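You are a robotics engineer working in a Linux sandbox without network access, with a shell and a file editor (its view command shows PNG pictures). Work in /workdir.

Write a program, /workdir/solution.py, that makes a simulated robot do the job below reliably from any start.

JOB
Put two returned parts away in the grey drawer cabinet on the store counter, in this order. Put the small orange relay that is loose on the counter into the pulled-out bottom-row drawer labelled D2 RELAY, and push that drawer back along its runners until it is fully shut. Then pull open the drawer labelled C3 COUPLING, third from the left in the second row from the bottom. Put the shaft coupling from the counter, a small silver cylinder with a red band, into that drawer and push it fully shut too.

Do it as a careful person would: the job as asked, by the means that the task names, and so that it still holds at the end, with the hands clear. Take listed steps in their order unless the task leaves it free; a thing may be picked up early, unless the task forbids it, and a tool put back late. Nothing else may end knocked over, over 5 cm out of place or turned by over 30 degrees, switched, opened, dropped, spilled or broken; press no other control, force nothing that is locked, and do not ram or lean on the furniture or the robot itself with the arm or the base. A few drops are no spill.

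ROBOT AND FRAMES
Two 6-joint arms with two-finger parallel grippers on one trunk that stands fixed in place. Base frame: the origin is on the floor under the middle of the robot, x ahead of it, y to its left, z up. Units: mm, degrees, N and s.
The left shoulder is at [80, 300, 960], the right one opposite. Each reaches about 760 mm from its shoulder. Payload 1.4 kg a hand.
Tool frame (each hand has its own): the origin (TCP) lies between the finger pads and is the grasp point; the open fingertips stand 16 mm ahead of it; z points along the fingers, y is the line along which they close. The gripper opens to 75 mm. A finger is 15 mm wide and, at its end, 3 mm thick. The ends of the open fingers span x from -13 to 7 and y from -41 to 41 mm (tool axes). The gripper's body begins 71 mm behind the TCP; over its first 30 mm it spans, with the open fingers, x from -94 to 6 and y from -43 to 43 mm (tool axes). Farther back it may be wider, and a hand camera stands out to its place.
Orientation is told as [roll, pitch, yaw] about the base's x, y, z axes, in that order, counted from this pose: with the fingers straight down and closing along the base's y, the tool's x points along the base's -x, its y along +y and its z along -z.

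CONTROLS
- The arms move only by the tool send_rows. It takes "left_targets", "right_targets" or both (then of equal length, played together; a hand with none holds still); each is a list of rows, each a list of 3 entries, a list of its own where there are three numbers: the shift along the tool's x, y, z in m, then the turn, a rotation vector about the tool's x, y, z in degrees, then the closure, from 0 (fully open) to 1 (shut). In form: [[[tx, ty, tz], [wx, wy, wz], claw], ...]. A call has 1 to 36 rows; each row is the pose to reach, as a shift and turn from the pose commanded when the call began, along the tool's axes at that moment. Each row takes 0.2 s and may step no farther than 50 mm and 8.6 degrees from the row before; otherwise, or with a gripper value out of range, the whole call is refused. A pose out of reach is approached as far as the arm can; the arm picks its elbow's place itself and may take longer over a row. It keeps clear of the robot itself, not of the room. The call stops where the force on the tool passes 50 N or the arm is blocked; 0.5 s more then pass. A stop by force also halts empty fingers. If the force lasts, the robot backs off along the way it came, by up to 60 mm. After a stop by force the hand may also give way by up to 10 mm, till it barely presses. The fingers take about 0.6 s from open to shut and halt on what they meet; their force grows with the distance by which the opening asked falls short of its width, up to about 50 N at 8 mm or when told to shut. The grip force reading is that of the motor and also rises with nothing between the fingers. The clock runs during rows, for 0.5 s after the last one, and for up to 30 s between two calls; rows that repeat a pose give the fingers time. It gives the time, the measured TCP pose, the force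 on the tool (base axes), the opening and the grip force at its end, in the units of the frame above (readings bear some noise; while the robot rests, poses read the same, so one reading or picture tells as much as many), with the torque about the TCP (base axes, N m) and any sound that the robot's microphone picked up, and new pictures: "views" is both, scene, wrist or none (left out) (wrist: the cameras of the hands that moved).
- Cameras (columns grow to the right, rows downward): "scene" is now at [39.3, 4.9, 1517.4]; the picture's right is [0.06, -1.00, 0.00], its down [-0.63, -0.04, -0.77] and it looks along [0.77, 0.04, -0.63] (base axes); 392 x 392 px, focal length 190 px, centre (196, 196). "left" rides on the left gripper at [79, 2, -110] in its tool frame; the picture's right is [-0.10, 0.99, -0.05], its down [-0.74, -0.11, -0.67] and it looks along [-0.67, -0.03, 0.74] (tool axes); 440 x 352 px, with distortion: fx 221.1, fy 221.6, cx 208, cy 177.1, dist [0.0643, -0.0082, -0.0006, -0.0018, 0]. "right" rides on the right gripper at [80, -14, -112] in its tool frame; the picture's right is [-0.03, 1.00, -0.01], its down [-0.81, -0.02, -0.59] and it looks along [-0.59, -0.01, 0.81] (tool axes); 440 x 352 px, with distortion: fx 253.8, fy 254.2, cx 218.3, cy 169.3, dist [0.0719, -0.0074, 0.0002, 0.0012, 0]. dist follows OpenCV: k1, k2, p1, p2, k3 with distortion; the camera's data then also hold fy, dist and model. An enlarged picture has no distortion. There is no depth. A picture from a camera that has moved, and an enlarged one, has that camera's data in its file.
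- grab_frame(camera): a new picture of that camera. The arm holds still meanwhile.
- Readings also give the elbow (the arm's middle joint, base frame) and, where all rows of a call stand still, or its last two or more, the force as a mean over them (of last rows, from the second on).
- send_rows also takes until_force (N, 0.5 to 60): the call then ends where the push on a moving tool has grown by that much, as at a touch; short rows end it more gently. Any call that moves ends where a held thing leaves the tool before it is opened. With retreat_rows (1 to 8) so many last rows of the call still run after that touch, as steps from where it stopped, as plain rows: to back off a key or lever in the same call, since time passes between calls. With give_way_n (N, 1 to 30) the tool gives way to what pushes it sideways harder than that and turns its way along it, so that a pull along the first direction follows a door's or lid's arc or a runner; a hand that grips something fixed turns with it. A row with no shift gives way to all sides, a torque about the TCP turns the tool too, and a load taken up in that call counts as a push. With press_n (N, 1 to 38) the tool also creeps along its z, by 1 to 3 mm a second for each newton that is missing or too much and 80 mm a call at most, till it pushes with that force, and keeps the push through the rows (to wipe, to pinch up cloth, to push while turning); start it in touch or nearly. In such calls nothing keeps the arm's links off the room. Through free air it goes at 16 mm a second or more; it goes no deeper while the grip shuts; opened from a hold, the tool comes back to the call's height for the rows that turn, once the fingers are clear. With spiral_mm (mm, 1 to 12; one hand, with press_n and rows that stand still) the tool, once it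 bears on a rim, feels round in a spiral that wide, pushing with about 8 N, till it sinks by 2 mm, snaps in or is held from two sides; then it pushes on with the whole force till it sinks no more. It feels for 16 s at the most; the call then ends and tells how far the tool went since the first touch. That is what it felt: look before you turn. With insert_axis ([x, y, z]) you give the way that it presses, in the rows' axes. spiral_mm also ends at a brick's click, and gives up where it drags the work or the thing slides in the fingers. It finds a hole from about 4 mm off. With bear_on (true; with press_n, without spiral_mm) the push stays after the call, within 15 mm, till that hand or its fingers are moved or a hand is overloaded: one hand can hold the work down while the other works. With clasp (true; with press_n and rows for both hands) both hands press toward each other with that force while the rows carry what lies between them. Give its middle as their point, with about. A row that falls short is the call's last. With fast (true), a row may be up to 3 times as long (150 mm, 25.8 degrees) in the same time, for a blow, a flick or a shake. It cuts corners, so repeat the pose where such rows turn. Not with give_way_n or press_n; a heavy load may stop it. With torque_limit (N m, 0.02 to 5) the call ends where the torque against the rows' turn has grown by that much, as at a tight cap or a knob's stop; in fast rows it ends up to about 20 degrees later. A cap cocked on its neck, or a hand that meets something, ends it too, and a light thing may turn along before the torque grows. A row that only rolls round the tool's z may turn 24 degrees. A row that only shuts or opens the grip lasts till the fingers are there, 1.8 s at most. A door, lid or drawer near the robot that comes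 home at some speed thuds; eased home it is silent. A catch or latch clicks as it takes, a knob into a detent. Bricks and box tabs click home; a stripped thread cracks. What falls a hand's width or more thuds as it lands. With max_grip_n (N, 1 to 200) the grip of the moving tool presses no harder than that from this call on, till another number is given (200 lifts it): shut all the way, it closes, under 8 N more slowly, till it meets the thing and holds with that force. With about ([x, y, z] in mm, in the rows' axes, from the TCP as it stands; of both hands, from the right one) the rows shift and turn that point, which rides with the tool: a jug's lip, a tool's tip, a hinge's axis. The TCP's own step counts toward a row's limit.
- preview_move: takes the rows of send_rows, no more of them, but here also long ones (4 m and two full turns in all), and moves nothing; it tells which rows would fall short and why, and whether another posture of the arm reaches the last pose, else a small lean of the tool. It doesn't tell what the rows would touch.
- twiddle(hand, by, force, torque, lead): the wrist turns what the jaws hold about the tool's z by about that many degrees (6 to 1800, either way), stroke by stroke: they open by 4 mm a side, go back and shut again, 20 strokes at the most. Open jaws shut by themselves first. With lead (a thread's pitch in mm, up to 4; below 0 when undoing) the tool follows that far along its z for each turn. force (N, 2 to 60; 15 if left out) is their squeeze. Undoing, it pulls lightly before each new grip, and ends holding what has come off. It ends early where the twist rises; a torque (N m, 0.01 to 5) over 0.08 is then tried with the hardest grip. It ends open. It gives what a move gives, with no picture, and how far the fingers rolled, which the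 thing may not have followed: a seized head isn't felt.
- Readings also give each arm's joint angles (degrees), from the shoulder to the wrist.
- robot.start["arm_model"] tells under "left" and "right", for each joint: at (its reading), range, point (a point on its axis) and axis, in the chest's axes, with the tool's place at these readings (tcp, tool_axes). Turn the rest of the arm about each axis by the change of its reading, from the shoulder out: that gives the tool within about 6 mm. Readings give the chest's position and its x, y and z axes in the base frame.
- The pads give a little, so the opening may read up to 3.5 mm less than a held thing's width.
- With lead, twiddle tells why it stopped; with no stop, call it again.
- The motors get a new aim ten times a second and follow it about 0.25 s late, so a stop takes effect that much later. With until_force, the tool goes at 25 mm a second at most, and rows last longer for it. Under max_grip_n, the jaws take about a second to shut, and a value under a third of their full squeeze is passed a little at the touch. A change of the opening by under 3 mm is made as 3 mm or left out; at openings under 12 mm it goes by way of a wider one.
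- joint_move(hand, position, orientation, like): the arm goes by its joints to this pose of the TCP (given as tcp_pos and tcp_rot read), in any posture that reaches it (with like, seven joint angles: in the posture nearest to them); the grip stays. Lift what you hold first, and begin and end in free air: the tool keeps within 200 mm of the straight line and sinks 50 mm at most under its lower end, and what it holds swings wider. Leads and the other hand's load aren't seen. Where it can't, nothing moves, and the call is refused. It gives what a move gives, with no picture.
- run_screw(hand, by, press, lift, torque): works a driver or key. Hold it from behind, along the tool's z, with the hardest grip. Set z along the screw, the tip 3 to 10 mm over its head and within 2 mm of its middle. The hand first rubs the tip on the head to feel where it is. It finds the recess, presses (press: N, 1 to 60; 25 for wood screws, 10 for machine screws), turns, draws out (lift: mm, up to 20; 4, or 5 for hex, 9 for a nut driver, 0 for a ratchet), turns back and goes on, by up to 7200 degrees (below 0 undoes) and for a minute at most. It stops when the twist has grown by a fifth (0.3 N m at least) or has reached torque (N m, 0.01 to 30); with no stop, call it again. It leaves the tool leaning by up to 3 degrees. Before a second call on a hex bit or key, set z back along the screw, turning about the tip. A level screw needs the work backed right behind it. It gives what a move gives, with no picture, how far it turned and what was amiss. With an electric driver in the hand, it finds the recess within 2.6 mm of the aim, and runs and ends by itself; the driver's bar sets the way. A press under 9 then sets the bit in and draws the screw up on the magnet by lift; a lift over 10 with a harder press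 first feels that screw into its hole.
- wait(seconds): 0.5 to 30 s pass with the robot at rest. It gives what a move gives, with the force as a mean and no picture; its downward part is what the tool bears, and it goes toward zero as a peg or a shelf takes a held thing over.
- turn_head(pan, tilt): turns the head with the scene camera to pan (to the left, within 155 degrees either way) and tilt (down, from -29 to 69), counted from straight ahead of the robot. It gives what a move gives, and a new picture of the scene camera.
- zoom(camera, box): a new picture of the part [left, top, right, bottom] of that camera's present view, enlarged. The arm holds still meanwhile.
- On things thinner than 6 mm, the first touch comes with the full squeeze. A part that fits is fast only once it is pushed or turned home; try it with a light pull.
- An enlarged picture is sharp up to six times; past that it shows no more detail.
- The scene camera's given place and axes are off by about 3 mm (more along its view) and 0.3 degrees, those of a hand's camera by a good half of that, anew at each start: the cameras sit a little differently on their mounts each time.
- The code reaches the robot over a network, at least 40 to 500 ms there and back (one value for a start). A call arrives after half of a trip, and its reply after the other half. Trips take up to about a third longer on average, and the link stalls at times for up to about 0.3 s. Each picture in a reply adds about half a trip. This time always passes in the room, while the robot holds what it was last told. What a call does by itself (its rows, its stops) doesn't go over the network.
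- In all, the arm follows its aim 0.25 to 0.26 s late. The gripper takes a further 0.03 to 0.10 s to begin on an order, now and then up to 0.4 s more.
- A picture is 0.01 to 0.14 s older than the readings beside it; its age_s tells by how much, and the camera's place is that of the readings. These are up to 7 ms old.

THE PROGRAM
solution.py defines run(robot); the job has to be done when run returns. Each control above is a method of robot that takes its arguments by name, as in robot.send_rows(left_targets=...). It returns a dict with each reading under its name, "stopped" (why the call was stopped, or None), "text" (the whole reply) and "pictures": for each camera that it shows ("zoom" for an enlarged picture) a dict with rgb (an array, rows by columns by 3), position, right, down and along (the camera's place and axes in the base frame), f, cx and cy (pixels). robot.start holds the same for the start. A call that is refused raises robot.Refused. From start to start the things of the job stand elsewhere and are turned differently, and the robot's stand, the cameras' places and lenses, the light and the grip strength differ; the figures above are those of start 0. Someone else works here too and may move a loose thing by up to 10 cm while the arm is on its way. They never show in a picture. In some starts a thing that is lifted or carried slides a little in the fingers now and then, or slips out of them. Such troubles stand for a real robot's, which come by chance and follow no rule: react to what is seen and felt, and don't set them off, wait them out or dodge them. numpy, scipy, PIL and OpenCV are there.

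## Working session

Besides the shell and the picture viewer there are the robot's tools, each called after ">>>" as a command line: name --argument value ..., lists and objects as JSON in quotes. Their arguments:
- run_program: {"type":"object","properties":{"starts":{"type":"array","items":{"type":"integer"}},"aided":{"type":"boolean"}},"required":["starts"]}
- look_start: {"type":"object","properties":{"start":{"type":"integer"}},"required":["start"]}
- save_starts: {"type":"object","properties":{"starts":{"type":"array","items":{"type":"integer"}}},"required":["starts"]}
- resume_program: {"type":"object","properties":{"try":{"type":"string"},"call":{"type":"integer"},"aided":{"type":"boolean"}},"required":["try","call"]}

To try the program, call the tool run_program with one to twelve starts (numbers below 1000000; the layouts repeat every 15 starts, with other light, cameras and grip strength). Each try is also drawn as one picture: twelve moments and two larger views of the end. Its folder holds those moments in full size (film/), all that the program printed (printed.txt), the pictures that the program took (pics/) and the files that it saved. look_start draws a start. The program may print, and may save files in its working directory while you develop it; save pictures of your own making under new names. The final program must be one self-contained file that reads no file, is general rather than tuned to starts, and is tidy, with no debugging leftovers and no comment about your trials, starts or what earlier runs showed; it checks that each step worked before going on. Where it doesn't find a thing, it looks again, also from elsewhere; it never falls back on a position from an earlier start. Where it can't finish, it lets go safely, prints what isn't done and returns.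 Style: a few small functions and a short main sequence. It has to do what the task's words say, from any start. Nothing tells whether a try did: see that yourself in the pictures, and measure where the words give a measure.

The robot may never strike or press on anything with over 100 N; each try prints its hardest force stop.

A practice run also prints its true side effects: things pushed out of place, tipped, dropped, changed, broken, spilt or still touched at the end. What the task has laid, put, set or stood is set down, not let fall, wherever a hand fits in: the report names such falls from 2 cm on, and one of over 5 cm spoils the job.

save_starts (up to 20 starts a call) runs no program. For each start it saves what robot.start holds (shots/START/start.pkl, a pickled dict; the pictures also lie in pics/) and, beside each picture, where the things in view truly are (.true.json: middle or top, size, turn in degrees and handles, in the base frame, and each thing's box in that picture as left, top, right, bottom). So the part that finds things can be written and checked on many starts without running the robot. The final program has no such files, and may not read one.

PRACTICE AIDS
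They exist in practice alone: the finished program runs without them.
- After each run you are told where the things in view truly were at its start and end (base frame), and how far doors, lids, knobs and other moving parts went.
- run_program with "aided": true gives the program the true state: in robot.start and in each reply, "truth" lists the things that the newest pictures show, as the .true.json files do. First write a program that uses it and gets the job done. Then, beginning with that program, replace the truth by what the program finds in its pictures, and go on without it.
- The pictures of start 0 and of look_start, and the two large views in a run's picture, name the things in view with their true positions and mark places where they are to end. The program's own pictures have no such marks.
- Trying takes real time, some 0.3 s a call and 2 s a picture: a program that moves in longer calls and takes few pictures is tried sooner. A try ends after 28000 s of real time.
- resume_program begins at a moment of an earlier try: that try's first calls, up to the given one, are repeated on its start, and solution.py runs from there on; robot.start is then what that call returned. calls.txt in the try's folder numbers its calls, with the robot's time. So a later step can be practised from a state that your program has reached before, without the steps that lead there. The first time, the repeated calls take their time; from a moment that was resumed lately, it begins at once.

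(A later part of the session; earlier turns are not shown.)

>>> run_program --starts '[3000,3016,3032,3048,3064,3080,3096,3112]'

```text
start 3000: the program ran to its end; ended at 363 s after 176 calls; force stops 0; side effects: none; picture: runs/022_start3000/film.png
truly, at the start (base frame, mm): timer relay middle [427.0, -32.0, 918.0], turned -46.0 degrees; electrics cabinet drawer d-two middle [656.0, -9.0, 943.0], slid to 156.1 (shut 0.0, open 156.0); electrics cabinet drawer c-three middle [816.0, -170.0, 1057.0], slid to 0.0 (shut 0.0, open 156.0); shaft coupling middle [515.0, -160.0, 917.0], turned 7.0 degrees; issue card middle [421.0, 296.0, 898.0], turned -85.0 degrees; pre-inked stamp middle [463.0, 509.0, 935.0], turned -89.0 degrees
truly, at the end (base frame, mm): timer relay middle [850.0, -4.0, 937.0], turned -44.0 degrees; electrics cabinet drawer d-two middle [812.0, -5.0, 943.0], slid to -0.0 (shut 0.0, open 156.0); electrics cabinet drawer c-three middle [816.0, -170.0, 1057.0], slid to -0.0 (shut 0.0, open 156.0); shaft coupling middle [855.0, -173.0, 1051.0], turned 33.0 degrees; pre-inked stamp middle [463.0, 509.0, 935.0], turned -89.0 degrees; issue card middle [421.0, 296.0, 898.0], turned -85.0 degrees
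truly, parts that move: electrics cabinet drawer d-two slides from 0 (shut) to 156 (open) mm: 156.1 at the start, -0 to 156.1 on the way, -0 at the end; electrics cabinet drawer c-three slides from 0 (shut) to 156 (open) mm: 0 at the start, 0 to 156.1 on the way, -0 at the end; electrics cabinet drawer b-three slides from 0 (shut) to 156 (open) mm: 0 at the start, 0 to 0 on the way, 0 at the end; electrics cabinet drawer b-two slides from 0 (shut) to 156 (open) mm: -0 at the start, -0 to -0 on the way, -0 at the end; electrics cabinet drawer c-two slides from 0 (shut) to 156 (open) mm: 0 at the start, 0 to 0 on the way, 0 at the end; electrics cabinet drawer a-three slides from 0 (shut) to 156 (open) mm: 0 at the start, 0 to 0 on the way, 0 at the end; electrics cabinet drawer a-two slides from 0 (shut) to 156 (open) mm: 0 at the start, 0 to 0 on the way, 0 at the end; electrics cabinet drawer d-three slides from 0 (shut) to 156 (open) mm: 0 at the start, 0 to 0 on the way, 0 at the end

start 3016: the program ran to its end; ended at 350 s after 168 calls; force stops 0; side effects: none; picture: runs/022_start3016/film.png
truly, at the start (base frame, mm): timer relay middle [536.0, -132.0, 827.0], turned 8.0 degrees; electrics cabinet drawer d-two middle [636.0, -23.0, 852.0], slid to 141.0 (shut 0.0, open 141.0); electrics cabinet drawer c-three middle [771.0, -167.0, 961.0], slid to 0.0 (shut 0.0, open 141.0); shaft coupling middle [462.0, -162.0, 826.0], turned -8.0 degrees; issue card middle [441.0, 250.0, 809.0], turned -88.0 degrees; pre-inked stamp middle [482.0, 441.0, 842.0], turned -92.0 degrees; electrics cabinet drawer d-four middle [765.0, -305.0, 852.0], slid to 0.0 (shut 0.0, open 141.0); electrics cabinet drawer c-four middle [765.0, -305.0, 961.0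], slid to -0.0 (shut 0.0, open 141.0); camera cable middle [628.0, -594.0, 813.0]; fittings cabinet drawer d-four middle [788.0, 307.0, 850.0], slid to 0.0 (shut 0.0, open 144.0); fittings cabinet drawer c-four middle [788.0, 307.0, 956.0], slid to 0.0 (shut 0.0, open 144.0); electrics cabinet drawer d-three middle [771.0, -167.0, 852.0], slid to 0.0 (shut 0.0, open 141.0); electrics cabinet drawer b-four middle [765.0, -305.0, 1070.0], slid to 0.0 (shut 0.0, open 141.0); fittings cabinet drawer d-three middle [794.0, 451.0, 850.0], slid to 0.0 (shut 0.0, open 144.0); fittings cabinet drawer b-four middle [788.0, 307.0, 1062.0], slid to 0.0 (shut 0.0, open 144.0); fittings cabinet drawer c-three middle [794.0, 451.0, 956.0], slid to 0.0 (shut 0.0, open 144.0)
truly, at the end (base frame, mm): timer relay middle [799.0, -32.0, 845.0], turned 0.0 degrees; electrics cabinet drawer d-two middle [777.0, -29.0, 852.0], slid to -0.0 (shut 0.0, open 141.0); electrics cabinet drawer c-three middle [771.0, -167.0, 961.0], slid to -0.0 (shut 0.0, open 141.0); pre-inked stamp middle [482.0, 441.0, 842.0], turned -92.0 degrees; issue card middle [441.0, 250.0, 809.0], turned -88.0 degrees
truly, parts that move: electrics cabinet drawer d-two slides from 0 (shut) to 141 (open) mm: 141 at the start, -0 to 141 on the way, -0 at the end; electrics cabinet drawer c-three slides from 0 (shut) to 141 (open) mm: 0 at the start, 0 to 141 on the way, -0 at the end; electrics cabinet drawer d-four slides from 0 (shut) to 141 (open) mm: 0 at the start, 0 to 0 on the way, 0 at the end; electrics cabinet drawer c-four slides from 0 (shut) to 141 (open) mm: -0 at the start, -0 to -0 on the way, -0 at the end; fittings cabinet drawer d-four slides from 0 (shut) to 144 (open) mm: 0 at the start,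 0 to 0 on the way, 0 at the end; fittings cabinet drawer c-four slides from 0 (shut) to 144 (open) mm: 0 at the start, 0 to 0 on the way, 0 at the end; electrics cabinet drawer d-three slides from 0 (shut) to 141 (open) mm: 0 at the start, 0 to 0 on the way, 0 at the end; electrics cabinet drawer b-four slides from 0 (shut) to 141 (open) mm: 0 at the start, 0 to 0 on the way, 0 at the end

start 3032: the program ran to its end; ended at 389 s after 178 calls; force stops 0; side effects: none; picture: runs/022_start3032/film.png
truly, at the start (base frame, mm): timer relay middle [462.0, -41.0, 820.0], turned -104.0 degrees; electrics cabinet drawer d-two middle [620.0, -30.0, 845.0], slid to 136.6 (shut 0.0, open 137.0); electrics cabinet drawer c-three middle [747.0, -176.0, 953.0], slid to 0.0 (shut 0.0, open 137.0); shaft coupling middle [468.0, -150.0, 820.0], turned 8.0 degrees; issue card middle [437.0, 246.0, 803.0], turned -90.0 degrees; pre-inked stamp middle [484.0, 430.0, 835.0], turned -94.0 degrees; electrics cabinet drawer d-four middle [738.0, -314.0, 845.0], slid to 0.0 (shut 0.0, open 137.0); electrics cabinet drawer c-four middle [738.0, -314.0, 953.0], slid to 0.0 (shut 0.0, open 137.0); electrics cabinet drawer d-three middle [747.0, -176.0, 845.0], slid to 0.0 (shut 0.0, open 137.0); camera cable middle [610.0, -603.0, 807.0]; plug-in relay middle [624.0, -2.0, 839.0], turned -8.0 degrees; fittings cabinet drawer d-four middle [775.0, 294.0, 843.0], slid to 0.0 (shut 0.0, open 140.0); fittings cabinet drawer c-four middle [775.0, 294.0, 946.0], slid to 0.0 (shut 0.0, open 140.0); electrics cabinet drawer b-four middle [738.0, -314.0, 1061.0], slid to 0.0 (shut 0.0, open 137.0); fittings cabinet drawer d-three middle [784.0, 433.0, 843.0], slid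 to 0.0 (shut 0.0, open 140.0); electrics cabinet drawer b-three middle [747.0, -176.0, 1061.0], slid to 0.0 (shut 0.0, open 137.0)
truly, at the end (base frame, mm): timer relay middle [786.0, -41.0, 839.0], turned 172.0 degrees; electrics cabinet drawer d-two middle [756.0, -39.0, 845.0], slid to -0.0 (shut 0.0, open 137.0); electrics cabinet drawer c-three middle [747.0, -176.0, 953.0], slid to -0.0 (shut 0.0, open 137.0); shaft coupling middle [776.0, -178.0, 946.0], turned -18.0 degrees; pre-inked stamp middle [484.0, 430.0, 835.0], turned -94.0 degrees; issue card middle [437.0, 246.0, 803.0], turned -90.0 degrees
truly, parts that move: electrics cabinet drawer d-two slides from 0 (shut) to 137 (open) mm: 136.6 at the start, -0 to 136.6 on the way, -0 at the end; electrics cabinet drawer c-three slides from 0 (shut) to 137 (open) mm: 0 at the start, 0 to 136.6 on the way, -0 at the end; electrics cabinet drawer d-four slides from 0 (shut) to 137 (open) mm: 0 at the start, 0 to 0 on the way, 0 at the end; electrics cabinet drawer c-four slides from 0 (shut) to 137 (open) mm: 0 at the start, 0 to 0 on the way, 0 at the end; electrics cabinet drawer d-three slides from 0 (shut) to 137 (open) mm: 0 at the start, 0 to 0 on the way, 0 at the end; fittings cabinet drawer d-four slides from 0 (shut) to 140 (open) mm: 0 at the start, 0 to 0 on the way, 0 at the end; fittings cabinet drawer c-four slides from 0 (shut) to 140 (open) mm: 0 at the start, 0 to 0 on the way, 0 at the end; electrics cabinet drawer b-four slides from 0 (shut) to 137 (open) mm: 0 at the start, 0 to 0 on the way, 0 at the end

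start 3048: the program ran to its end; ended at 391 s after 196 calls; force stops 0; side effects: timer relay was let fall 3 cm into its place; shaft coupling was let fall 3 cm into its place; picture: runs/022_start3048/film.png
truly, at the start (base frame, mm): timer relay middle [540.0, -190.0, 803.0], turned -53.0 degrees; electrics cabinet drawer d-two middle [770.0, -148.0, 828.0], slid to 145.5 (shut 0.0, open 146.0); electrics cabinet drawer c-three middle [910.0, -288.0, 935.0], slid to 0.0 (shut 0.0, open 146.0); shaft coupling middle [566.0, -283.0, 801.0], turned 14.0 degrees; pre-inked stamp middle [577.0, 302.0, 817.0], turned -92.0 degrees; issue card middle [599.0, 115.0, 785.0], turned -88.0 degrees
truly, at the end (base frame, mm): timer relay middle [962.0, -191.0, 821.0], turned 20.0 degrees; electrics cabinet drawer d-two middle [915.0, -154.0, 828.0], slid to 0.4 (shut 0.0, open 146.0); electrics cabinet drawer c-three middle [910.0, -288.0, 935.0], slid to -0.0 (shut 0.0, open 146.0); shaft coupling middle [969.0, -323.0, 927.0], turned 17.0 degrees; pre-inked stamp middle [577.0, 302.0, 817.0], turned -92.0 degrees
truly, parts that move: electrics cabinet drawer d-two slides from 0 (shut) to 146 (open) mm: 145.5 at the start, 0.4 to 145.5 on the way, 0.4 at the end; electrics cabinet drawer c-three slides from 0 (shut) to 146 (open) mm: 0 at the start, 0 to 145.5 on the way, -0 at the end; electrics cabinet drawer b-three slides from 0 (shut) to 146 (open) mm: 0 at the start, 0 to 0 on the way, 0 at the end; electrics cabinet drawer b-two slides from 0 (shut) to 146 (open) mm: 0 at the start, 0 to 0 on the way, 0 at the end; electrics cabinet drawer a-three slides from 0 (shut) to 146 (open) mm: 0 at the start, 0 to 0 on the way, 0 at the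 end; electrics cabinet drawer c-two slides from 0 (shut) to 146 (open) mm: 0 at the start, 0 to 0 on the way, 0 at the end; electrics cabinet drawer a-two slides from 0 (shut) to 146 (open) mm: 0 at the start, 0 to 0 on the way, 0 at the end; electrics cabinet drawer b-four slides from 0 (shut) to 146 (open) mm: 0 at the start, 0 to 0 on the way, 0 at the end
Trying again: the relay is no longer where it was seen.

start 3064: the program ran to its end; ended at 374 s after 193 calls; force stops 0; side effects: timer relay was let fall 2 cm into its place; shaft coupling was let fall 3 cm into its place; picture: runs/022_start3064/film.png
truly, at the start (base frame, mm): timer relay middle [419.0, -115.0, 895.0], turned 81.0 degrees; electrics cabinet drawer d-two middle [714.0, -30.0, 922.0], slid to 143.7 (shut 0.0, open 144.0); electrics cabinet drawer c-three middle [865.0, -189.0, 1038.0], slid to 0.0 (shut 0.0, open 144.0); shaft coupling middle [438.0, -174.0, 896.0], turned 12.0 degrees; issue card middle [461.0, 270.0, 876.0], turned -84.0 degrees; pre-inked stamp middle [402.0, 475.0, 912.0], turned -88.0 degrees
truly, at the end (base frame, mm): timer relay middle [917.0, -56.0, 915.0], turned 33.0 degrees; electrics cabinet drawer d-two middle [858.0, -24.0, 922.0], slid to -0.0 (shut 0.0, open 144.0); electrics cabinet drawer c-three middle [865.0, -189.0, 1038.0], slid to -0.0 (shut 0.0, open 144.0); shaft coupling middle [916.0, -231.0, 1032.0], turned 1.0 degrees; pre-inked stamp middle [402.0, 475.0, 912.0], turned -88.0 degrees; issue card middle [461.0, 270.0, 876.0], turned -84.0 degrees
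truly, parts that move: electrics cabinet drawer d-two slides from 0 (shut) to 144 (open) mm: 143.7 at the start, -0 to 143.7 on the way, -0 at the end; electrics cabinet drawer c-three slides from 0 (shut) to 144 (open) mm: 0 at the start, 0 to 143.7 on the way, -0 at the end; electrics cabinet drawer b-three slides from 0 (shut) to 144 (open) mm: 0 at the start, 0 to 0 on the way, 0 at the end; electrics cabinet drawer b-two slides from 0 (shut) to 144 (open) mm: 0 at the start, 0 to 0 on the way, 0 at the end; electrics cabinet drawer c-two slides from 0 (shut) to 144 (open) mm: 0 at the start, 0 to 0 on the way, 0 at the end; electrics cabinet drawer a-three slides from 0 (shut) to 144 (open) mm: 0 at the start, 0 to 0 on the way, 0 at the end; electrics cabinet drawer a-two slides from 0 (shut) to 144 (open) mm: 0 at the start, 0 to 0 on the way, 0 at the end; electrics cabinet drawer d-three slides from 0 (shut) to 144 (open) mm: 0 at the start, 0 to 0 on the way, 0 at the end

start 3080: the program ran to its end; ended at 424 s after 177 calls; force stops 0; side effects: none; picture: runs/022_start3080/film.png
truly, at the start (base frame, mm): timer relay middle [390.0, -342.0, 923.0], turned 10.0 degrees; electrics cabinet drawer d-two middle [630.0, -474.0, 947.0], slid to 163.6 (shut 0.0, open 164.0); electrics cabinet drawer c-three middle [636.0, -708.0, 1057.0], slid to 0.0 (shut 0.0, open 164.0); shaft coupling middle [321.0, -372.0, 923.0], turned -27.0 degrees
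truly, at the end (base frame, mm): timer relay middle [761.0, -600.0, 942.0], turned -41.0 degrees; electrics cabinet drawer d-two middle [749.0, -586.0, 947.0], slid to -0.0 (shut 0.0, open 164.0); electrics cabinet drawer c-three middle [636.0, -708.0, 1057.0], slid to -0.0 (shut 0.0, open 164.0); shaft coupling middle [657.0, -769.0, 1052.0], turned -35.0 degrees; electrics cabinet drawer b-four middle [522.0, -829.0, 1168.0], slid to 0.0 (shut 0.0, open 164.0); electrics cabinet drawer c-four middle [522.0, -829.0, 1057.0], slid to 0.0 (shut 0.0, open 164.0)
truly, parts that move: electrics cabinet drawer d-two slides from 0 (shut) to 164 (open) mm: 163.6 at the start, -0 to 163.6 on the way, -0 at the end; electrics cabinet drawer c-three slides from 0 (shut) to 164 (open) mm: 0 at the start, 0 to 163.6 on the way, -0 at the end; electrics cabinet drawer b-four slides from 0 (shut) to 164 (open) mm: 0 at the start, 0 to 0 on the way, 0 at the end; electrics cabinet drawer c-four slides from 0 (shut) to 164 (open) mm: 0 at the start, 0 to 0 on the way, 0 at the end; electrics cabinet drawer b-three slides from 0 (shut) to 164 (open) mm: 0 at the start, 0 to 0 on the way, 0 at the end; electrics cabinet drawer b-two slides from 0 (shut) to 164 (open) mm: 0 at the start, 0 to 0 on the way, 0 at the end; electrics cabinet drawer c-two slides from 0 (shut) to 164 (open) mm: 0 at the start, 0 to 0 on the way, 0 at the end; electrics cabinet drawer a-three slides from 0 (shut) to 164 (open) mm: 0 at the start, 0 to 0 on the way, 0 at the end

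start 3096: the program ran to its end; ended at 445 s after 180 calls; force stops 0; side effects: none; picture: runs/022_start3096/film.png
truly, at the start (base frame, mm): timer relay middle [177.0, -584.0, 947.0], turned -24.0 degrees; electrics cabinet drawer d-two middle [215.0, -784.0, 976.0], slid to 167.1 (shut 0.0, open 167.0); electrics cabinet drawer c-three middle [80.0, -964.0, 1101.0], slid to 0.0 (shut 0.0, open 167.0); shaft coupling middle [21.0, -671.0, 945.0], turned -70.0 degrees; issue card middle [484.0, -545.0, 927.0], turned -171.0 degrees; pre-inked stamp middle [704.0, -576.0, 964.0], turned -175.0 degrees
truly, at the end (base frame, mm): timer relay middle [229.0, -989.0, 968.0], turned -44.0 degrees; electrics cabinet drawer d-two middle [230.0, -951.0, 976.0], slid to -0.0 (shut 0.0, open 167.0); electrics cabinet drawer c-three middle [80.0, -964.0, 1101.0], slid to -0.0 (shut 0.0, open 167.0); issue card middle [484.0, -545.0, 927.0], turned -171.0 degrees
truly, parts that move: electrics cabinet drawer d-two slides from 0 (shut) to 167 (open) mm: 167.1 at the start, -0 to 167.1 on the way, -0 at the end; electrics cabinet drawer c-three slides from 0 (shut) to 167 (open) mm: 0 at the start, 0 to 167.1 on the way, -0 at the end; electrics cabinet drawer b-three slides from 0 (shut) to 167 (open) mm: 0 at the start, 0 to 0 on the way, 0 at the end; electrics cabinet drawer b-two slides from 0 (shut) to 167 (open) mm: 0 at the start, 0 to 0 on the way, 0 at the end; electrics cabinet drawer c-two slides from 0 (shut) to 167 (open) mm: 0 at the start, 0 to 0 on the way, 0 at the end; electrics cabinet drawer a-three slides from 0 (shut) to 167 (open) mm: 0 at the start, 0 to 0 on the way, 0 at the end; electrics cabinet drawer a-two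 slides from 0 (shut) to 167 (open) mm: 0 at the start, 0 to 0 on the way, 0 at the end; electrics cabinet drawer b-four slides from 0 (shut) to 167 (open) mm: 0 at the start, 0 to 0 on the way, 0 at the end

start 3112: the program ran to its end; ended at 415 s after 173 calls; force stops 0; side effects: none; picture: runs/022_start3112/film.png
truly, at the start (base frame, mm): timer relay middle [367.0, 61.0, 889.0], turned -82.0 degrees; electrics cabinet drawer d-two middle [680.0, 112.0, 917.0], slid to 138.8 (shut 0.0, open 147.0); electrics cabinet drawer c-three middle [816.0, -40.0, 1036.0], slid to 0.0 (shut 0.0, open 147.0); shaft coupling middle [399.0, -48.0, 888.0], turned -19.0 degrees; issue card middle [445.0, 401.0, 870.0], turned -87.0 degrees
truly, at the end (base frame, mm): timer relay middle [844.0, 105.0, 910.0], turned 0.0 degrees; electrics cabinet drawer d-two middle [818.0, 109.0, 917.0], slid to -0.0 (shut 0.0, open 147.0); electrics cabinet drawer c-three middle [816.0, -40.0, 1036.0], slid to -0.0 (shut 0.0, open 147.0); shaft coupling middle [869.0, -64.0, 1028.0], turned -16.0 degrees; pre-inked stamp middle [375.0, 609.0, 906.0], turned -91.0 degrees; issue card middle [445.0, 401.0, 870.0], turned -87.0 degrees
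truly, parts that move: electrics cabinet drawer d-two slides from 0 (shut) to 147 (open) mm: 138.8 at the start, -0 to 138.9 on the way, -0 at the end; electrics cabinet drawer c-three slides from 0 (shut) to 147 (open) mm: 0 at the start, 0 to 147 on the way, -0 at the end; electrics cabinet drawer b-one slides from 0 (shut) to 147 (open) mm: 0 at the start, 0 to 0 on the way, 0 at the end; electrics cabinet drawer b-two slides from 0 (shut) to 147 (open) mm: 0 at the start, 0 to 0 on the way, 0 at the end; electrics cabinet drawer c-one slides from 0 (shut) to 147 (open) mm: 0 at the start, 0 to 0 on the way, 0 at the end; electrics cabinet drawer c-two slides from 0 (shut) to 147 (open) mm: 0 at the start, 0 to 0 on the way, 0 at the end; electrics cabinet drawer a-one slides from 0 (shut) to 147 (open) mm: 0 at the start, 0 to 0 on the way, 0 at the end; electrics cabinet drawer a-two slides from 0 (shut) to 147 (open) mm: 0 at the start, 0 to 0 on the way, 0 at the end
```

```bash
cd /workdir && ls runs | tail -12 && ls runs/022_start3016 runs/022_start3016/film && cat runs/022_start3016/printed.txt | tail -20 && ls runs/022_start3016/pics | tail -30
```

```text
021_start144
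021_start145
021_start147
021_start149
022_start3000
022_start3016
022_start3032
022_start3048
022_start3064
022_start3080
022_start3096
022_start3112
runs/022_start3016:
calls.txt
film
film.png
pics
printed.txt
solution.py

runs/022_start3016/film:
00_0s.png
01_19s.png
02_28s.png
03_46s.png
04_72s.png
05_99s.png
06_135s.png
07_171s.png
08_207s.png
09_239s.png
10_303s.png
11_350s.png
166_zoom.json
166_zoom.png
167_zoom.json
167_zoom.png
168_zoom.json
168_zoom.png
169_zoom.json
169_zoom.png
170_zoom.json
170_zoom.png
171_zoom.json
171_zoom.png
172_zoom.json
172_zoom.png
173_zoom.json
173_zoom.png
174_zoom.json
174_zoom.png
175_zoom.json
175_zoom.png
176_zoom.json
176_zoom.png
177_zoom.json
177_zoom.png
181_right.json
181_right.png
183_right.json
183_right.png
196_zoom.json
196_zoom.png
```

View /workdir/runs/022_start3016/film.png

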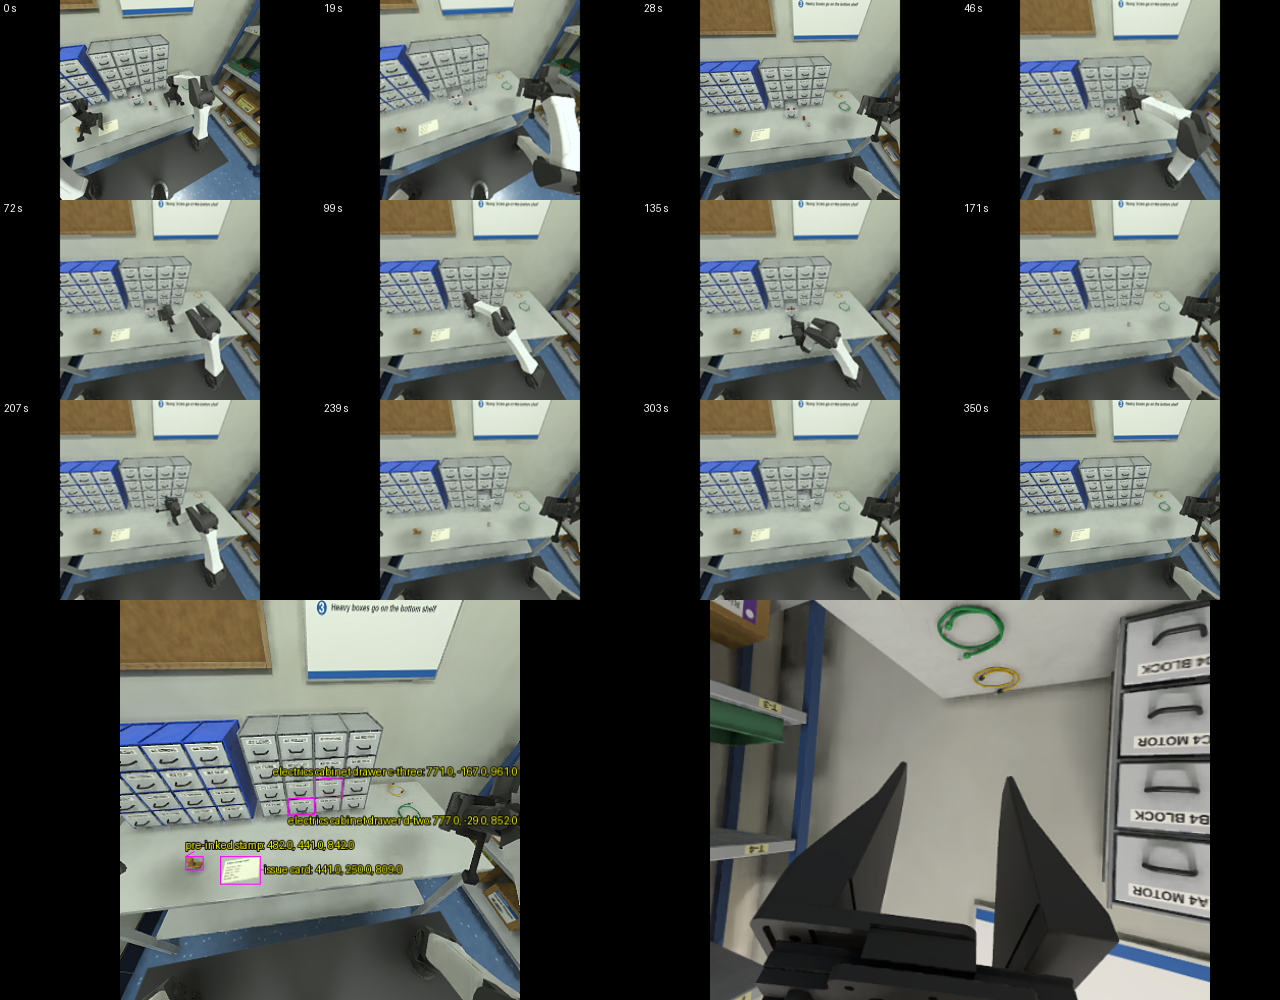

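```bash
cd /workdir && for s in 3016 3096; do echo == $s; cat runs/022_start$s/printed.txt; tail -60 runs/022_start$s/calls.txt | cut -c1-140 | head -48; done
```

```text
== 3016
109 223.0 s send_rows
110 224.2 s send_rows
111 226.4 s send_rows
112 239.2 s send_rows
113 239.2 s zoom
114 239.7 s zoom
115 239.9 s zoom
116 240.0 s zoom
117 240.1 s zoom
118 241.8 s send_rows
119 249.8 s send_rows
120 250.8 s send_rows
121 250.9 s grab_frame
122 254.1 s send_rows
123 254.2 s grab_frame
124 256.4 s send_rows
125 258.8 s send_rows
126 261.9 s send_rows
127 280.1 s send_rows
128 280.1 s grab_frame
129 281.8 s send_rows
130 284.8 s send_rows
131 285.8 s send_rows
132 287.4 s send_rows
133 288.4 s send_rows
134 290.4 s send_rows
135 291.6 s send_rows
136 294.0 s send_rows
137 303.0 s send_rows
138 303.1 s zoom
139 303.2 s zoom
140 303.4 s zoom
141 303.5 s zoom
142 303.7 s zoom
143 303.8 s zoom
144 303.9 s zoom
145 304.0 s zoom
146 304.2 s zoom
147 304.3 s zoom
148 304.4 s zoom
149 304.6 s zoom
150 304.7 s zoom
151 305.2 s zoom
152 307.4 s send_rows
153 319.2 s send_rows
154 319.3 s grab_frame
155 321.3 s send_rows
156 321.4 s grab_frame
== 3096
121 300.3 s zoom
122 302.9 s send_rows
123 314.2 s send_rows
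124 315.4 s send_rows
125 315.7 s grab_frame
126 319.1 s send_rows
127 319.3 s grab_frame
128 321.9 s send_rows
129 324.5 s send_rows
130 328.3 s send_rows
131 347.7 s send_rows
132 347.9 s grab_frame
133 350.0 s send_rows
134 354.0 s send_rows
135 355.0 s send_rows
136 356.3 s send_rows
137 357.3 s send_rows
138 358.2 s send_rows
139 360.9 s send_rows
140 361.9 s send_rows
141 362.8 s send_rows
142 363.8 s send_rows
143 365.2 s send_rows
144 367.6 s send_rows
145 368.7 s send_rows
146 372.4 s send_rows
147 384.9 s send_rows
148 385.1 s zoom
149 385.4 s zoom
150 385.8 s zoom
151 386.2 s zoom
152 386.6 s zoom
153 386.9 s zoom
154 387.3 s zoom
155 387.6 s zoom
156 388.0 s zoom
157 388.3 s zoom
158 388.7 s zoom
159 389.2 s zoom
160 389.6 s zoom
161 390.3 s zoom
162 392.8 s send_rows
163 405.5 s send_rows
164 405.7 s grab_frame
165 407.9 s send_rows
166 408.1 s grab_frame
167 410.0 s send_rows
168 411.3 s send_rows
```

```bash
cd /workdir && wc solution.py && sed -n 1,330p solution.py
```

```text
  972  6121 48542 solution.py
"""Put a relay and a shaft coupling away in two drawers of the grey cabinet.

The cabinet's grid of handles is the reference for everything: it places the cabinet in the head
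camera's pictures, and corrects the arms' readings in those of the hand cameras. All poses are
planned in the cabinet frame: origin on the counter below the shut handle of D2, x into the
cabinet, y to the left, z up. Units are mm and degrees.
"""
from collections import namedtuple
from contextlib import contextmanager, suppress
from functools import cached_property
from itertools import permutations, product

import cv2
import numpy as np
from numpy.linalg import inv, norm
from scipy.ndimage import map_coordinates
from scipy.optimize import differential_evolution, least_squares
from scipy.spatial import cKDTree
from scipy.spatial.transform import Rotation

# The cabinet at its nominal size; its true proportions are measured.
Drawer = namedtuple('Drawer', 'name row column stock')  # stock: half sides of boxes that cover a stock part
D2, C3 = Drawer('D2', 0, 1, ((14, 11),)), Drawer('C3', 1, 2, ((15, 6), (12, 12), (6, 15)))
COUNTER, TRAVEL, TUBE, FLOOR = 850, 150, 3.6, 18.5
EFFORTS = 0, 20, 30, 30  # N, for each try at a drawer's stop
CELLS = np.array([[(0, 150 * (1 - column), 110 * row) for column in range(4)] for row in range(4)])
ROOF = np.vstack([CELLS[3] + (x, 0, 120) for x in (70, 110, 150)])
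HANDLE = np.array([0, 0, 56])
BOW = HANDLE + np.array([(x, side * y, 0) for side in (1, -1) for x, y in
                         ((0, 3), (0, 9), (0.45, 16), (9, 24.8), (14, 26.4), (19, 28))])
BOW_RUN = np.array([(x, side * y, 0) for side in (1, -1) for x, y in 3 * [(0, 1)] + 3 * [(1, 0.3)]])
HANDLE_BOX = (-4, -28, 52), (28, 28, 60)
FIXED_BOXES = [((-2000, -2000, -900), (2000, 2000, 0)), ((28, -2000, 0), (900, 2000, 2000))]  # counter, cabinets
DRAWER_BOXES = [HANDLE_BOX, ((28, -68, 14), (32, 68, 111)), ((32, -66, 14), (200, 66, FLOOR)),  # front, floor
                ((32, 62, 14), (200, 66, 77)), ((32, -66, 14), (200, -62, 77))]  # sides

# The loose parts: nominal size standing, then in each way of lying.
Part = namedtuple('Part', 'name pose size standing')
SIZES = {'relay': [(28, 22, 38), (38, 28, 22), (38, 22, 28)], 'coupling': [(31, 31, 36), (36, 31, 31)]}
LATTICE = np.array(list(product((-0.5, 0, 0.5), repeat=3)))

# The arm: link offsets, and its shape as spheres (x, y, z, radius) by link.
AHEAD = np.array([[0, 0, 1.0], [0, 1, 0], [-1, 0, 0]])  # tool axes with the fingers level
LINKS = [(0, 0, 0), (20, 0, 0), (0, 0, 264), (245, 0, 60), (74, 0, 0), (0, 0, 0)]
WRIST_TO_TCP = np.array([166.3, 0, -44])
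HOME = np.array([0, 5, -2.5, 87.5, 0, 0])  # the posture at which the TCP's read place is true
# How far the joints trail their command: at the least, more at full stretch, and by the sag there.
FRICTION, STRAIN, SAG = np.array([(0.35, 0.15, 0.35, 0.4, 0.3, 0.3), (0, 0.85, 0.2, 0, 0, 0), (0, 0.3, 0.1, 0.1, 0, 0)])
PLAY = np.array([0.15, 0, 0, 0, 0.05, 0.05])  # of the joints that gravity does not hold to one side
SPHERES = {1: [(0, 0, z, 42) for z in (60, 130, 200, 264)],
           2: [(x, 0, 60, 40) for x in (40, 110, 180, 245)],
           3: [(37, 0, 25, 35), (74, 0, 65, 42)],
           6: [(-44, 0, z, 32) for z in (-110, -130, -150, -170)] + [(83, 0, -122, 20)]
           + [(x, -4, x / 4 - 129, 8) for x in range(-10, 60, 13)]
           + list(product((3, -28, -60, -92), range(-39, 40, 13), (-74, -87), [4]))}
FINGER = [((4.5, 2.5, 16), (-7.5, 2.5, 16)), ((6.5, 9, -16), (-44, 9, -13)),  # edges of its back
          ((9, 26, -57), (-98, 26, -56)), ((10, 26, -70), (-98, 26, -70))]
TRUNK_BOXES = [((-400, -440, -900), (166, 440, -97)), ((-200, -40, -97), (0, 40, 700)),  # from the chest: table, mast
               ((0, 246, -97), (122, 354, 54)), ((0, -354, -97), (122, -246, 54))]  # shoulders

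# The estimated state: cabinet x, y, z, yaw, width and height factors; the head camera's error;
# for each arm, the errors of its joints, its place and its camera's place.
HEAD, ARM = slice(6, 12), {'left': slice(12, 24), 'right': slice(24, 36)}
SPREAD = np.array([99, 99, 25, 9, 0.1, 0.1] + 3 * [4] + 3 * [0.3] + 2 * (3 * [0.8] + 3 * [2.6] + 3 * [3] + 3 * [1.7]))
DRIFT = np.array([0.15, 0.2, 0.2, 0.25, 0.25, 0.2] + 3 * [0.3] + 3 * [0])


class Setback(Exception):
    """A step did not work and may be tried again."""


# ---------------------------------------------------------------- geometry

def stack(*values):
    return np.stack(np.broadcast_arrays(*values), -1).astype(float)


def turn(axes, *angles):
    angles = stack(*angles)
    turns = Rotation.from_euler(axes, angles.reshape(-1, len(axes)), degrees=True)
    return turns.as_matrix().reshape(*angles.shape[:-1], 3, 3)


def frame(axes, origin):
    pose = np.zeros(np.broadcast_shapes(np.shape(axes)[:-2], np.shape(origin)[:-1]) + (4, 4))
    pose[..., :3, :3], pose[..., :3, 3], pose[..., 3, 3] = axes, origin, 1
    return pose


def shifted(pose, shift):
    return frame(pose[..., :3, :3], pose[..., :3, 3] + shift)


def transform(pose, points):
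    return points @ pose[..., :3, :3].swapaxes(-1, -2) + pose[..., None, :3, 3]


def between(start, end):
    """Shift and rotation vector from one pose to another, in the axes of the first."""
    step = inv(start) @ end
    return step[..., :3, 3], Rotation.from_matrix(step[..., :3, :3]).as_rotvec(degrees=True)


def heading_of(pose):
    return np.degrees(np.arctan2(-pose[0, 1], pose[1, 1]))


def cabinet_pose(state):
    return frame(turn('z', state[..., 3]), state[..., :3])


def box_gaps(boxes, centres, radii):
    """Least distance from a set of spheres to each box; negative inside it."""
    centres, gaps = np.ascontiguousarray(np.moveaxis(centres, -1, -2), np.float32), []
    for low, high in np.float32(boxes)[..., None]:
        beyond = np.maximum(low - centres, centres - high)
        gaps.append((norm(beyond.clip(0), axis=-2) + beyond.max(-2).clip(None, 0) - radii).min(-1))
    return np.stack(gaps, -1)


def lack(wanted, have):
    return np.maximum(wanted - have, 0) ** 2


def cramped(gaps, room):
    """A cost for gaps below the wanted room, which rises steeply near a touch."""
    return (lack(room, gaps) + 1000 * lack(4, gaps)).sum(-1)


def cheapest(cost, *bounds):
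    """The arguments, within their bounds, for which a vectorised cost is lowest."""
    return differential_evolution(lambda x: cost(*x), bounds, popsize=25, maxiter=40, tol=0.002, seed=0,
                                  polish=False, vectorized=True, updating='deferred').x


# ---------------------------------------------------------------- pictures

class View:
    """An undistorted picture; correct(pose, state) turns its camera's read pose into the true one."""

    def __init__(self, world, picture, correct):
        self.world, self.correct, self.rgb = world, correct, np.ascontiguousarray(picture['rgb'])
        self.focal = np.array([picture['f'], picture.get('fy', picture['f'])])
        self.centre = np.array([picture['cx'], picture['cy']]) - 0.5
        self.read = frame(np.transpose([picture[k] for k in ('right', 'down', 'along')]), picture['position'])
        if picture.get('dist') is not None:
            lens = np.vstack([np.c_[np.diag(self.focal), self.centre], (0, 0, 1)])
            self.rgb = cv2.undistort(self.rgb, lens, np.array(picture['dist'], float))
        self.grey = cv2.GaussianBlur(self.rgb.mean(2, dtype=np.float32), (0, 0), 0.6) + 8

    def pose(self, state=None):
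        state = self.world.state if state is None else state
        return inv(cabinet_pose(state)) @ self.correct(self.read, state)

    def project(self, points, state=None):
        """Pixels of points in the cabinet frame, and pixels per mm there."""
        local = transform(inv(self.pose(state)), points)
        gain = self.focal / np.maximum(local[..., 2:], 1)
        return local[..., :2] * gain + self.centre, gain[..., :1]

    def on_level(self, pixels, height):
        """Where the rays through these pixels meet a level plane."""
        pose = self.pose()
        rays = stack(*((pixels - self.centre) / self.focal).T, 1) @ pose[:3, :3].T
        return pose[:3, 3] + rays * (height - pose[2, 3]) / np.minimum(rays[..., 2:], -1e-3)

    def bows(self, cells, state=None):
        """Pixels along the handles of these cells, and the tube's radius across each."""
        scale = self.world.scale(state)[..., None, :]
        points = (cells[:, None] + BOW).reshape(-1, 3) * scale
        pixels, gain = self.project(points, state)
        run = self.project(points + np.tile(BOW_RUN, (len(cells), 1)), state)[0] - pixels
        across = run[..., ::-1] * (1, -1) / (norm(run, axis=-1, keepdims=True) + 1e-9)
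        stretch = np.hypot(1, ((pixels - self.centre) / self.focal * across).sum(-1, keepdims=True))
        return pixels, across * np.maximum(TUBE * gain * stretch, 1)

    def tube(self, pixels, radius):
        """How clearly a short dark tube of that radius, and no long gap, passes through each pixel."""
        def grey(along, *across):
            spots = np.array([pixels + along * radius[..., ::-1] * (1, -1) + k * radius for k in across])
            return map_coordinates(self.grey, [spots[..., 1], spots[..., 0]], order=1, cval=8)

        ends = np.maximum(grey(-12, -0.8, 0, 0.8).min(0), grey(12, -0.8, 0, 0.8).min(0))
        return np.log(np.minimum(grey(0, -1.7, 1.7).min(0), ends) / grey(0, -0.5, 0, 0.5).max(0)).clip(0)

    @cached_property
    def blobs(self):
        """The middles of the dark blobs that may be handles."""
        _, _, stats, middles = cv2.connectedComponentsWithStats(np.uint8(self.grey < 0.6 * surroundings(self.grey, 13)))
        width, height = stats[:, 2:4].T / self.focal[0]
        return cKDTree(middles[(width > 0.03) & (width < 0.3) & (height < width) & (height > 0.12 * width)])

    def matches(self, states):
        """For each state, about how many handles it puts on a dark blob."""
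        pixels, gain = self.project((self.world.shut() + BOW.mean(0)) * self.world.scale(states)[:, None], states)
        return np.exp(-(self.blobs.query(pixels)[0] / gain[..., 0] / 12) ** 2).sum(1)

    @cached_property
    def redness(self):
        red, green, blue = np.float32(self.rgb / np.percentile(self.rgb, 75, axis=(0, 1))).transpose(2, 0, 1)
        return (red - np.maximum(green, blue)) / (red + 0.1)

    def red_patches(self, mask):
        """The pixels of each patch of the mask that has some strong red in it."""
        labels = cv2.connectedComponents(surroundings(np.uint8(mask), 3))[1]
        strong = np.bincount(labels[self.redness > 0.28])
        return [np.argwhere(labels == n)[:, ::-1] for n in np.flatnonzero(strong > 20)]


def surroundings(image, size):
    return cv2.morphologyEx(image, cv2.MORPH_CLOSE, np.ones((size, size)))


def find_grid(view):
    """Rough state of the cabinet that is not blue, from the dark blobs that line up as its handles, or None."""
    blue = view.rgb[..., 2] > 1.4 * view.rgb[..., 0] + 15
    blobs, old, best = view.blobs.data, view.world.state, (9, None)
    for first in CELLS[1:3, 0] + BOW.mean(0):
        for left, right in permutations(transform(cabinet_pose(old), view.on_level(blobs, first[2])), 2):
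            span = (left - right) / 450
            yaw, wide = np.degrees(np.arctan2(-span[0], span[1])), norm(span)
            if not (0.6 < wide < 1.5 and np.cos(np.radians(yaw - old[3])) > 0.7):
                continue
            high = wide * np.linspace(0.82, 1.22, 21)
            origin = left - (first * stack(1, wide, high)) @ turn('z', yaw).T
            states = stack(*origin.T, yaw, wide, high, *old[6:])
            score = view.matches(states)
            if score.max() > best[0]:
                roof = view.project(ROOF * stack(wide, wide, high)[:, None], states)[0]
                score -= 30 * map_coordinates(blue, roof.T[::-1], order=0).mean(0)
                best = max(best, (score.max(), states[score.argmax()]), key=lambda b: b[0])
    return best[1]


def body(part):
    """Points that cover a part."""
    points = LATTICE * part.size
    if part.name == 'coupling' and part.standing:
        points[:, :2] /= norm(2 * LATTICE[:, :2], axis=1, keepdims=True).clip(1)
    return transform(part.pose, points)


def outline(part, eye):
    """Points whose hull is what shows of a part: the whole relay, or the near side of the band."""
    if part.name == 'relay':
        return body(part)
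    centre, axis = part.pose[:3, 3], part.pose[:3, 2 if part.standing else 0]
    side = np.cross(axis, eye - centre)
    side *= part.size[1] / 2 / norm(side)
    angle = np.radians(np.linspace(-69, 69, 13))[:, None]
    arc = centre + np.sin(angle) * side + np.cos(angle) * np.cross(side, axis)
    return np.vstack([arc + 4.2 * axis, arc - 4.2 * axis])


def fit_part(view, name, pixels):
    """Yield (misfit, part) for each way in which the part could rest on the counter and cover the pixels."""
    angle = np.linspace(0, 2 * np.pi, 24, endpoint=False)
    normals, eye = np.array([np.cos(angle), np.sin(angle)]), view.pose()[:3, 3]
    extent, guess = (pixels @ normals).max(0) + 1, view.on_level(pixels.mean(0), 18)
    for nominal, yaw in product(SIZES[name], (20, 70, 110, 160)):
        def part(p):
            size = nominal * p[3:] * view.world.scale().mean()
            return Part(name, frame(turn('z', p[2]), (*p[:2], size[2] / 2)), size, nominal == SIZES[name][0])

        def misfit(p):
            shown, gain = view.project(outline(part(p), eye))
            return np.r_[((shown @ normals).max(0) - extent) / gain.mean(), 15 * (p[3:] - 1), (p[2] - yaw) / 200]

        fit = least_squares(misfit, [*guess[:2], yaw, 1, 1, 1], x_scale=[1, 1, 5, 0.05, 0.05, 0.05], max_nfev=15)
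        yield fit.cost + (0 if part(fit.x).standing else 1.5), part(fit.x)


def find_part(view, name):
    """The named part as it rests on the counter in this view, or None."""
    mask, fits = view.redness > 0.11, []
    if name == 'relay':
        blue = np.float32(view.rgb[..., 2])
        solid = surroundings(np.uint8(mask | (blue < 0.52 * surroundings(blue, 91))), 3)
        mask = mask | cv2.morphologyEx(solid, cv2.MORPH_OPEN, cv2.getStructuringElement(cv2.MORPH_ELLIPSE, (5, 5)))
    for pixels in view.red_patches(mask):
        spot = view.on_level(pixels.mean(0), 18)
        if spot[0] > -600 and -520 < spot[1] < 350 and view.world.gaps(spot[None], loose=False).min() > 5:
            fits += fit_part(view, name, pixels)
    misfit, part = min(fits, key=lambda fit: fit[0], default=(np.inf, None))
    return part if misfit < 25 else None


def sight_part(view, part):
    """How far the part's red top and sides show from where they are expected, or None if they are not near."""
    (middle, above), gain = view.project(transform(part.pose, np.array([(0, 0, 0), (0, 0, 1)])))
    up = (above - middle) / norm(above - middle)
    directions = np.transpose([up, up[::-1] * (1, -1), up[::-1] * (-1, 1)])
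    expected = (view.project(outline(part, view.pose()[:3, 3]))[0] @ directions).max(0)
    for pixels in view.red_patches(view.redness > 0.18):
        top, one_side, other_side = errors = ((pixels @ directions).max(0) + 0.5 - expected) / gain[0]
        if abs(errors).max() < 20 and abs(one_side + other_side) < 6:
            return view.pose()[:3, :2] @ directions @ (np.clip(top, -8, 4), one_side / 2, other_side / 2)
        if (norm(pixels - middle, axis=1) < 12 * gain[0]).sum() > 20:
            return np.zeros(3)  # it is there, but partly hidden or in line with the other part
    return None


# ---------------------------------------------------------------- the workplace

class World:
    """What is known of the cabinet, the loose parts and the errors of the robot's readings."""

    def __init__(self, robot):
        self.robot, self.scene = robot, robot.start['pictures']['scene']
        self.out, self.depth = {D2: TRAVEL, C3: 0}, 1.0  # how far the drawers stand out; their length factor
        self.loose, self.left_at = {}, {}  # the parts to keep clear of; where parts left the fingers
        self.state, self.cov = np.zeros(len(SPREAD)), np.diag(SPREAD ** 2)
        self.arms = [Arm(self, hand) for hand in ARM]

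    def scale(self, state=None):
        return stack(self.depth, *(self.state if state is None else state).T[4:6])

    def at(self, drawer, point, out=None):
        """Where a point of the nominal drawer is, at its present or the given extension."""
        out = self.out[drawer] if out is None else out
        return (CELLS[drawer.row, drawer.column] + point) * self.scale() - (out, 0, 0)

    def gaps(self, points, radii=0, loose=True):
        """Least distance from a set of spheres to each obstacle."""
        boxes = [FIXED_BOXES * self.scale(), (self.shut()[:, None] + HANDLE_BOX) * self.scale()]
        for drawer in (drawer for drawer, out in self.out.items() if out > 5):
            stock = [((103 - a, y - b, FLOOR), (103 + a, y + b, 57)) for a, b in drawer.stock for y in (-30, 30)]
            boxes.append(self.at(drawer, DRAWER_BOXES + stock))
        boxes += [[(body(part).min(0), body(part).max(0))] for part in self.loose.values() if loose]
        return box_gaps(np.concatenate(boxes), points, radii)
```

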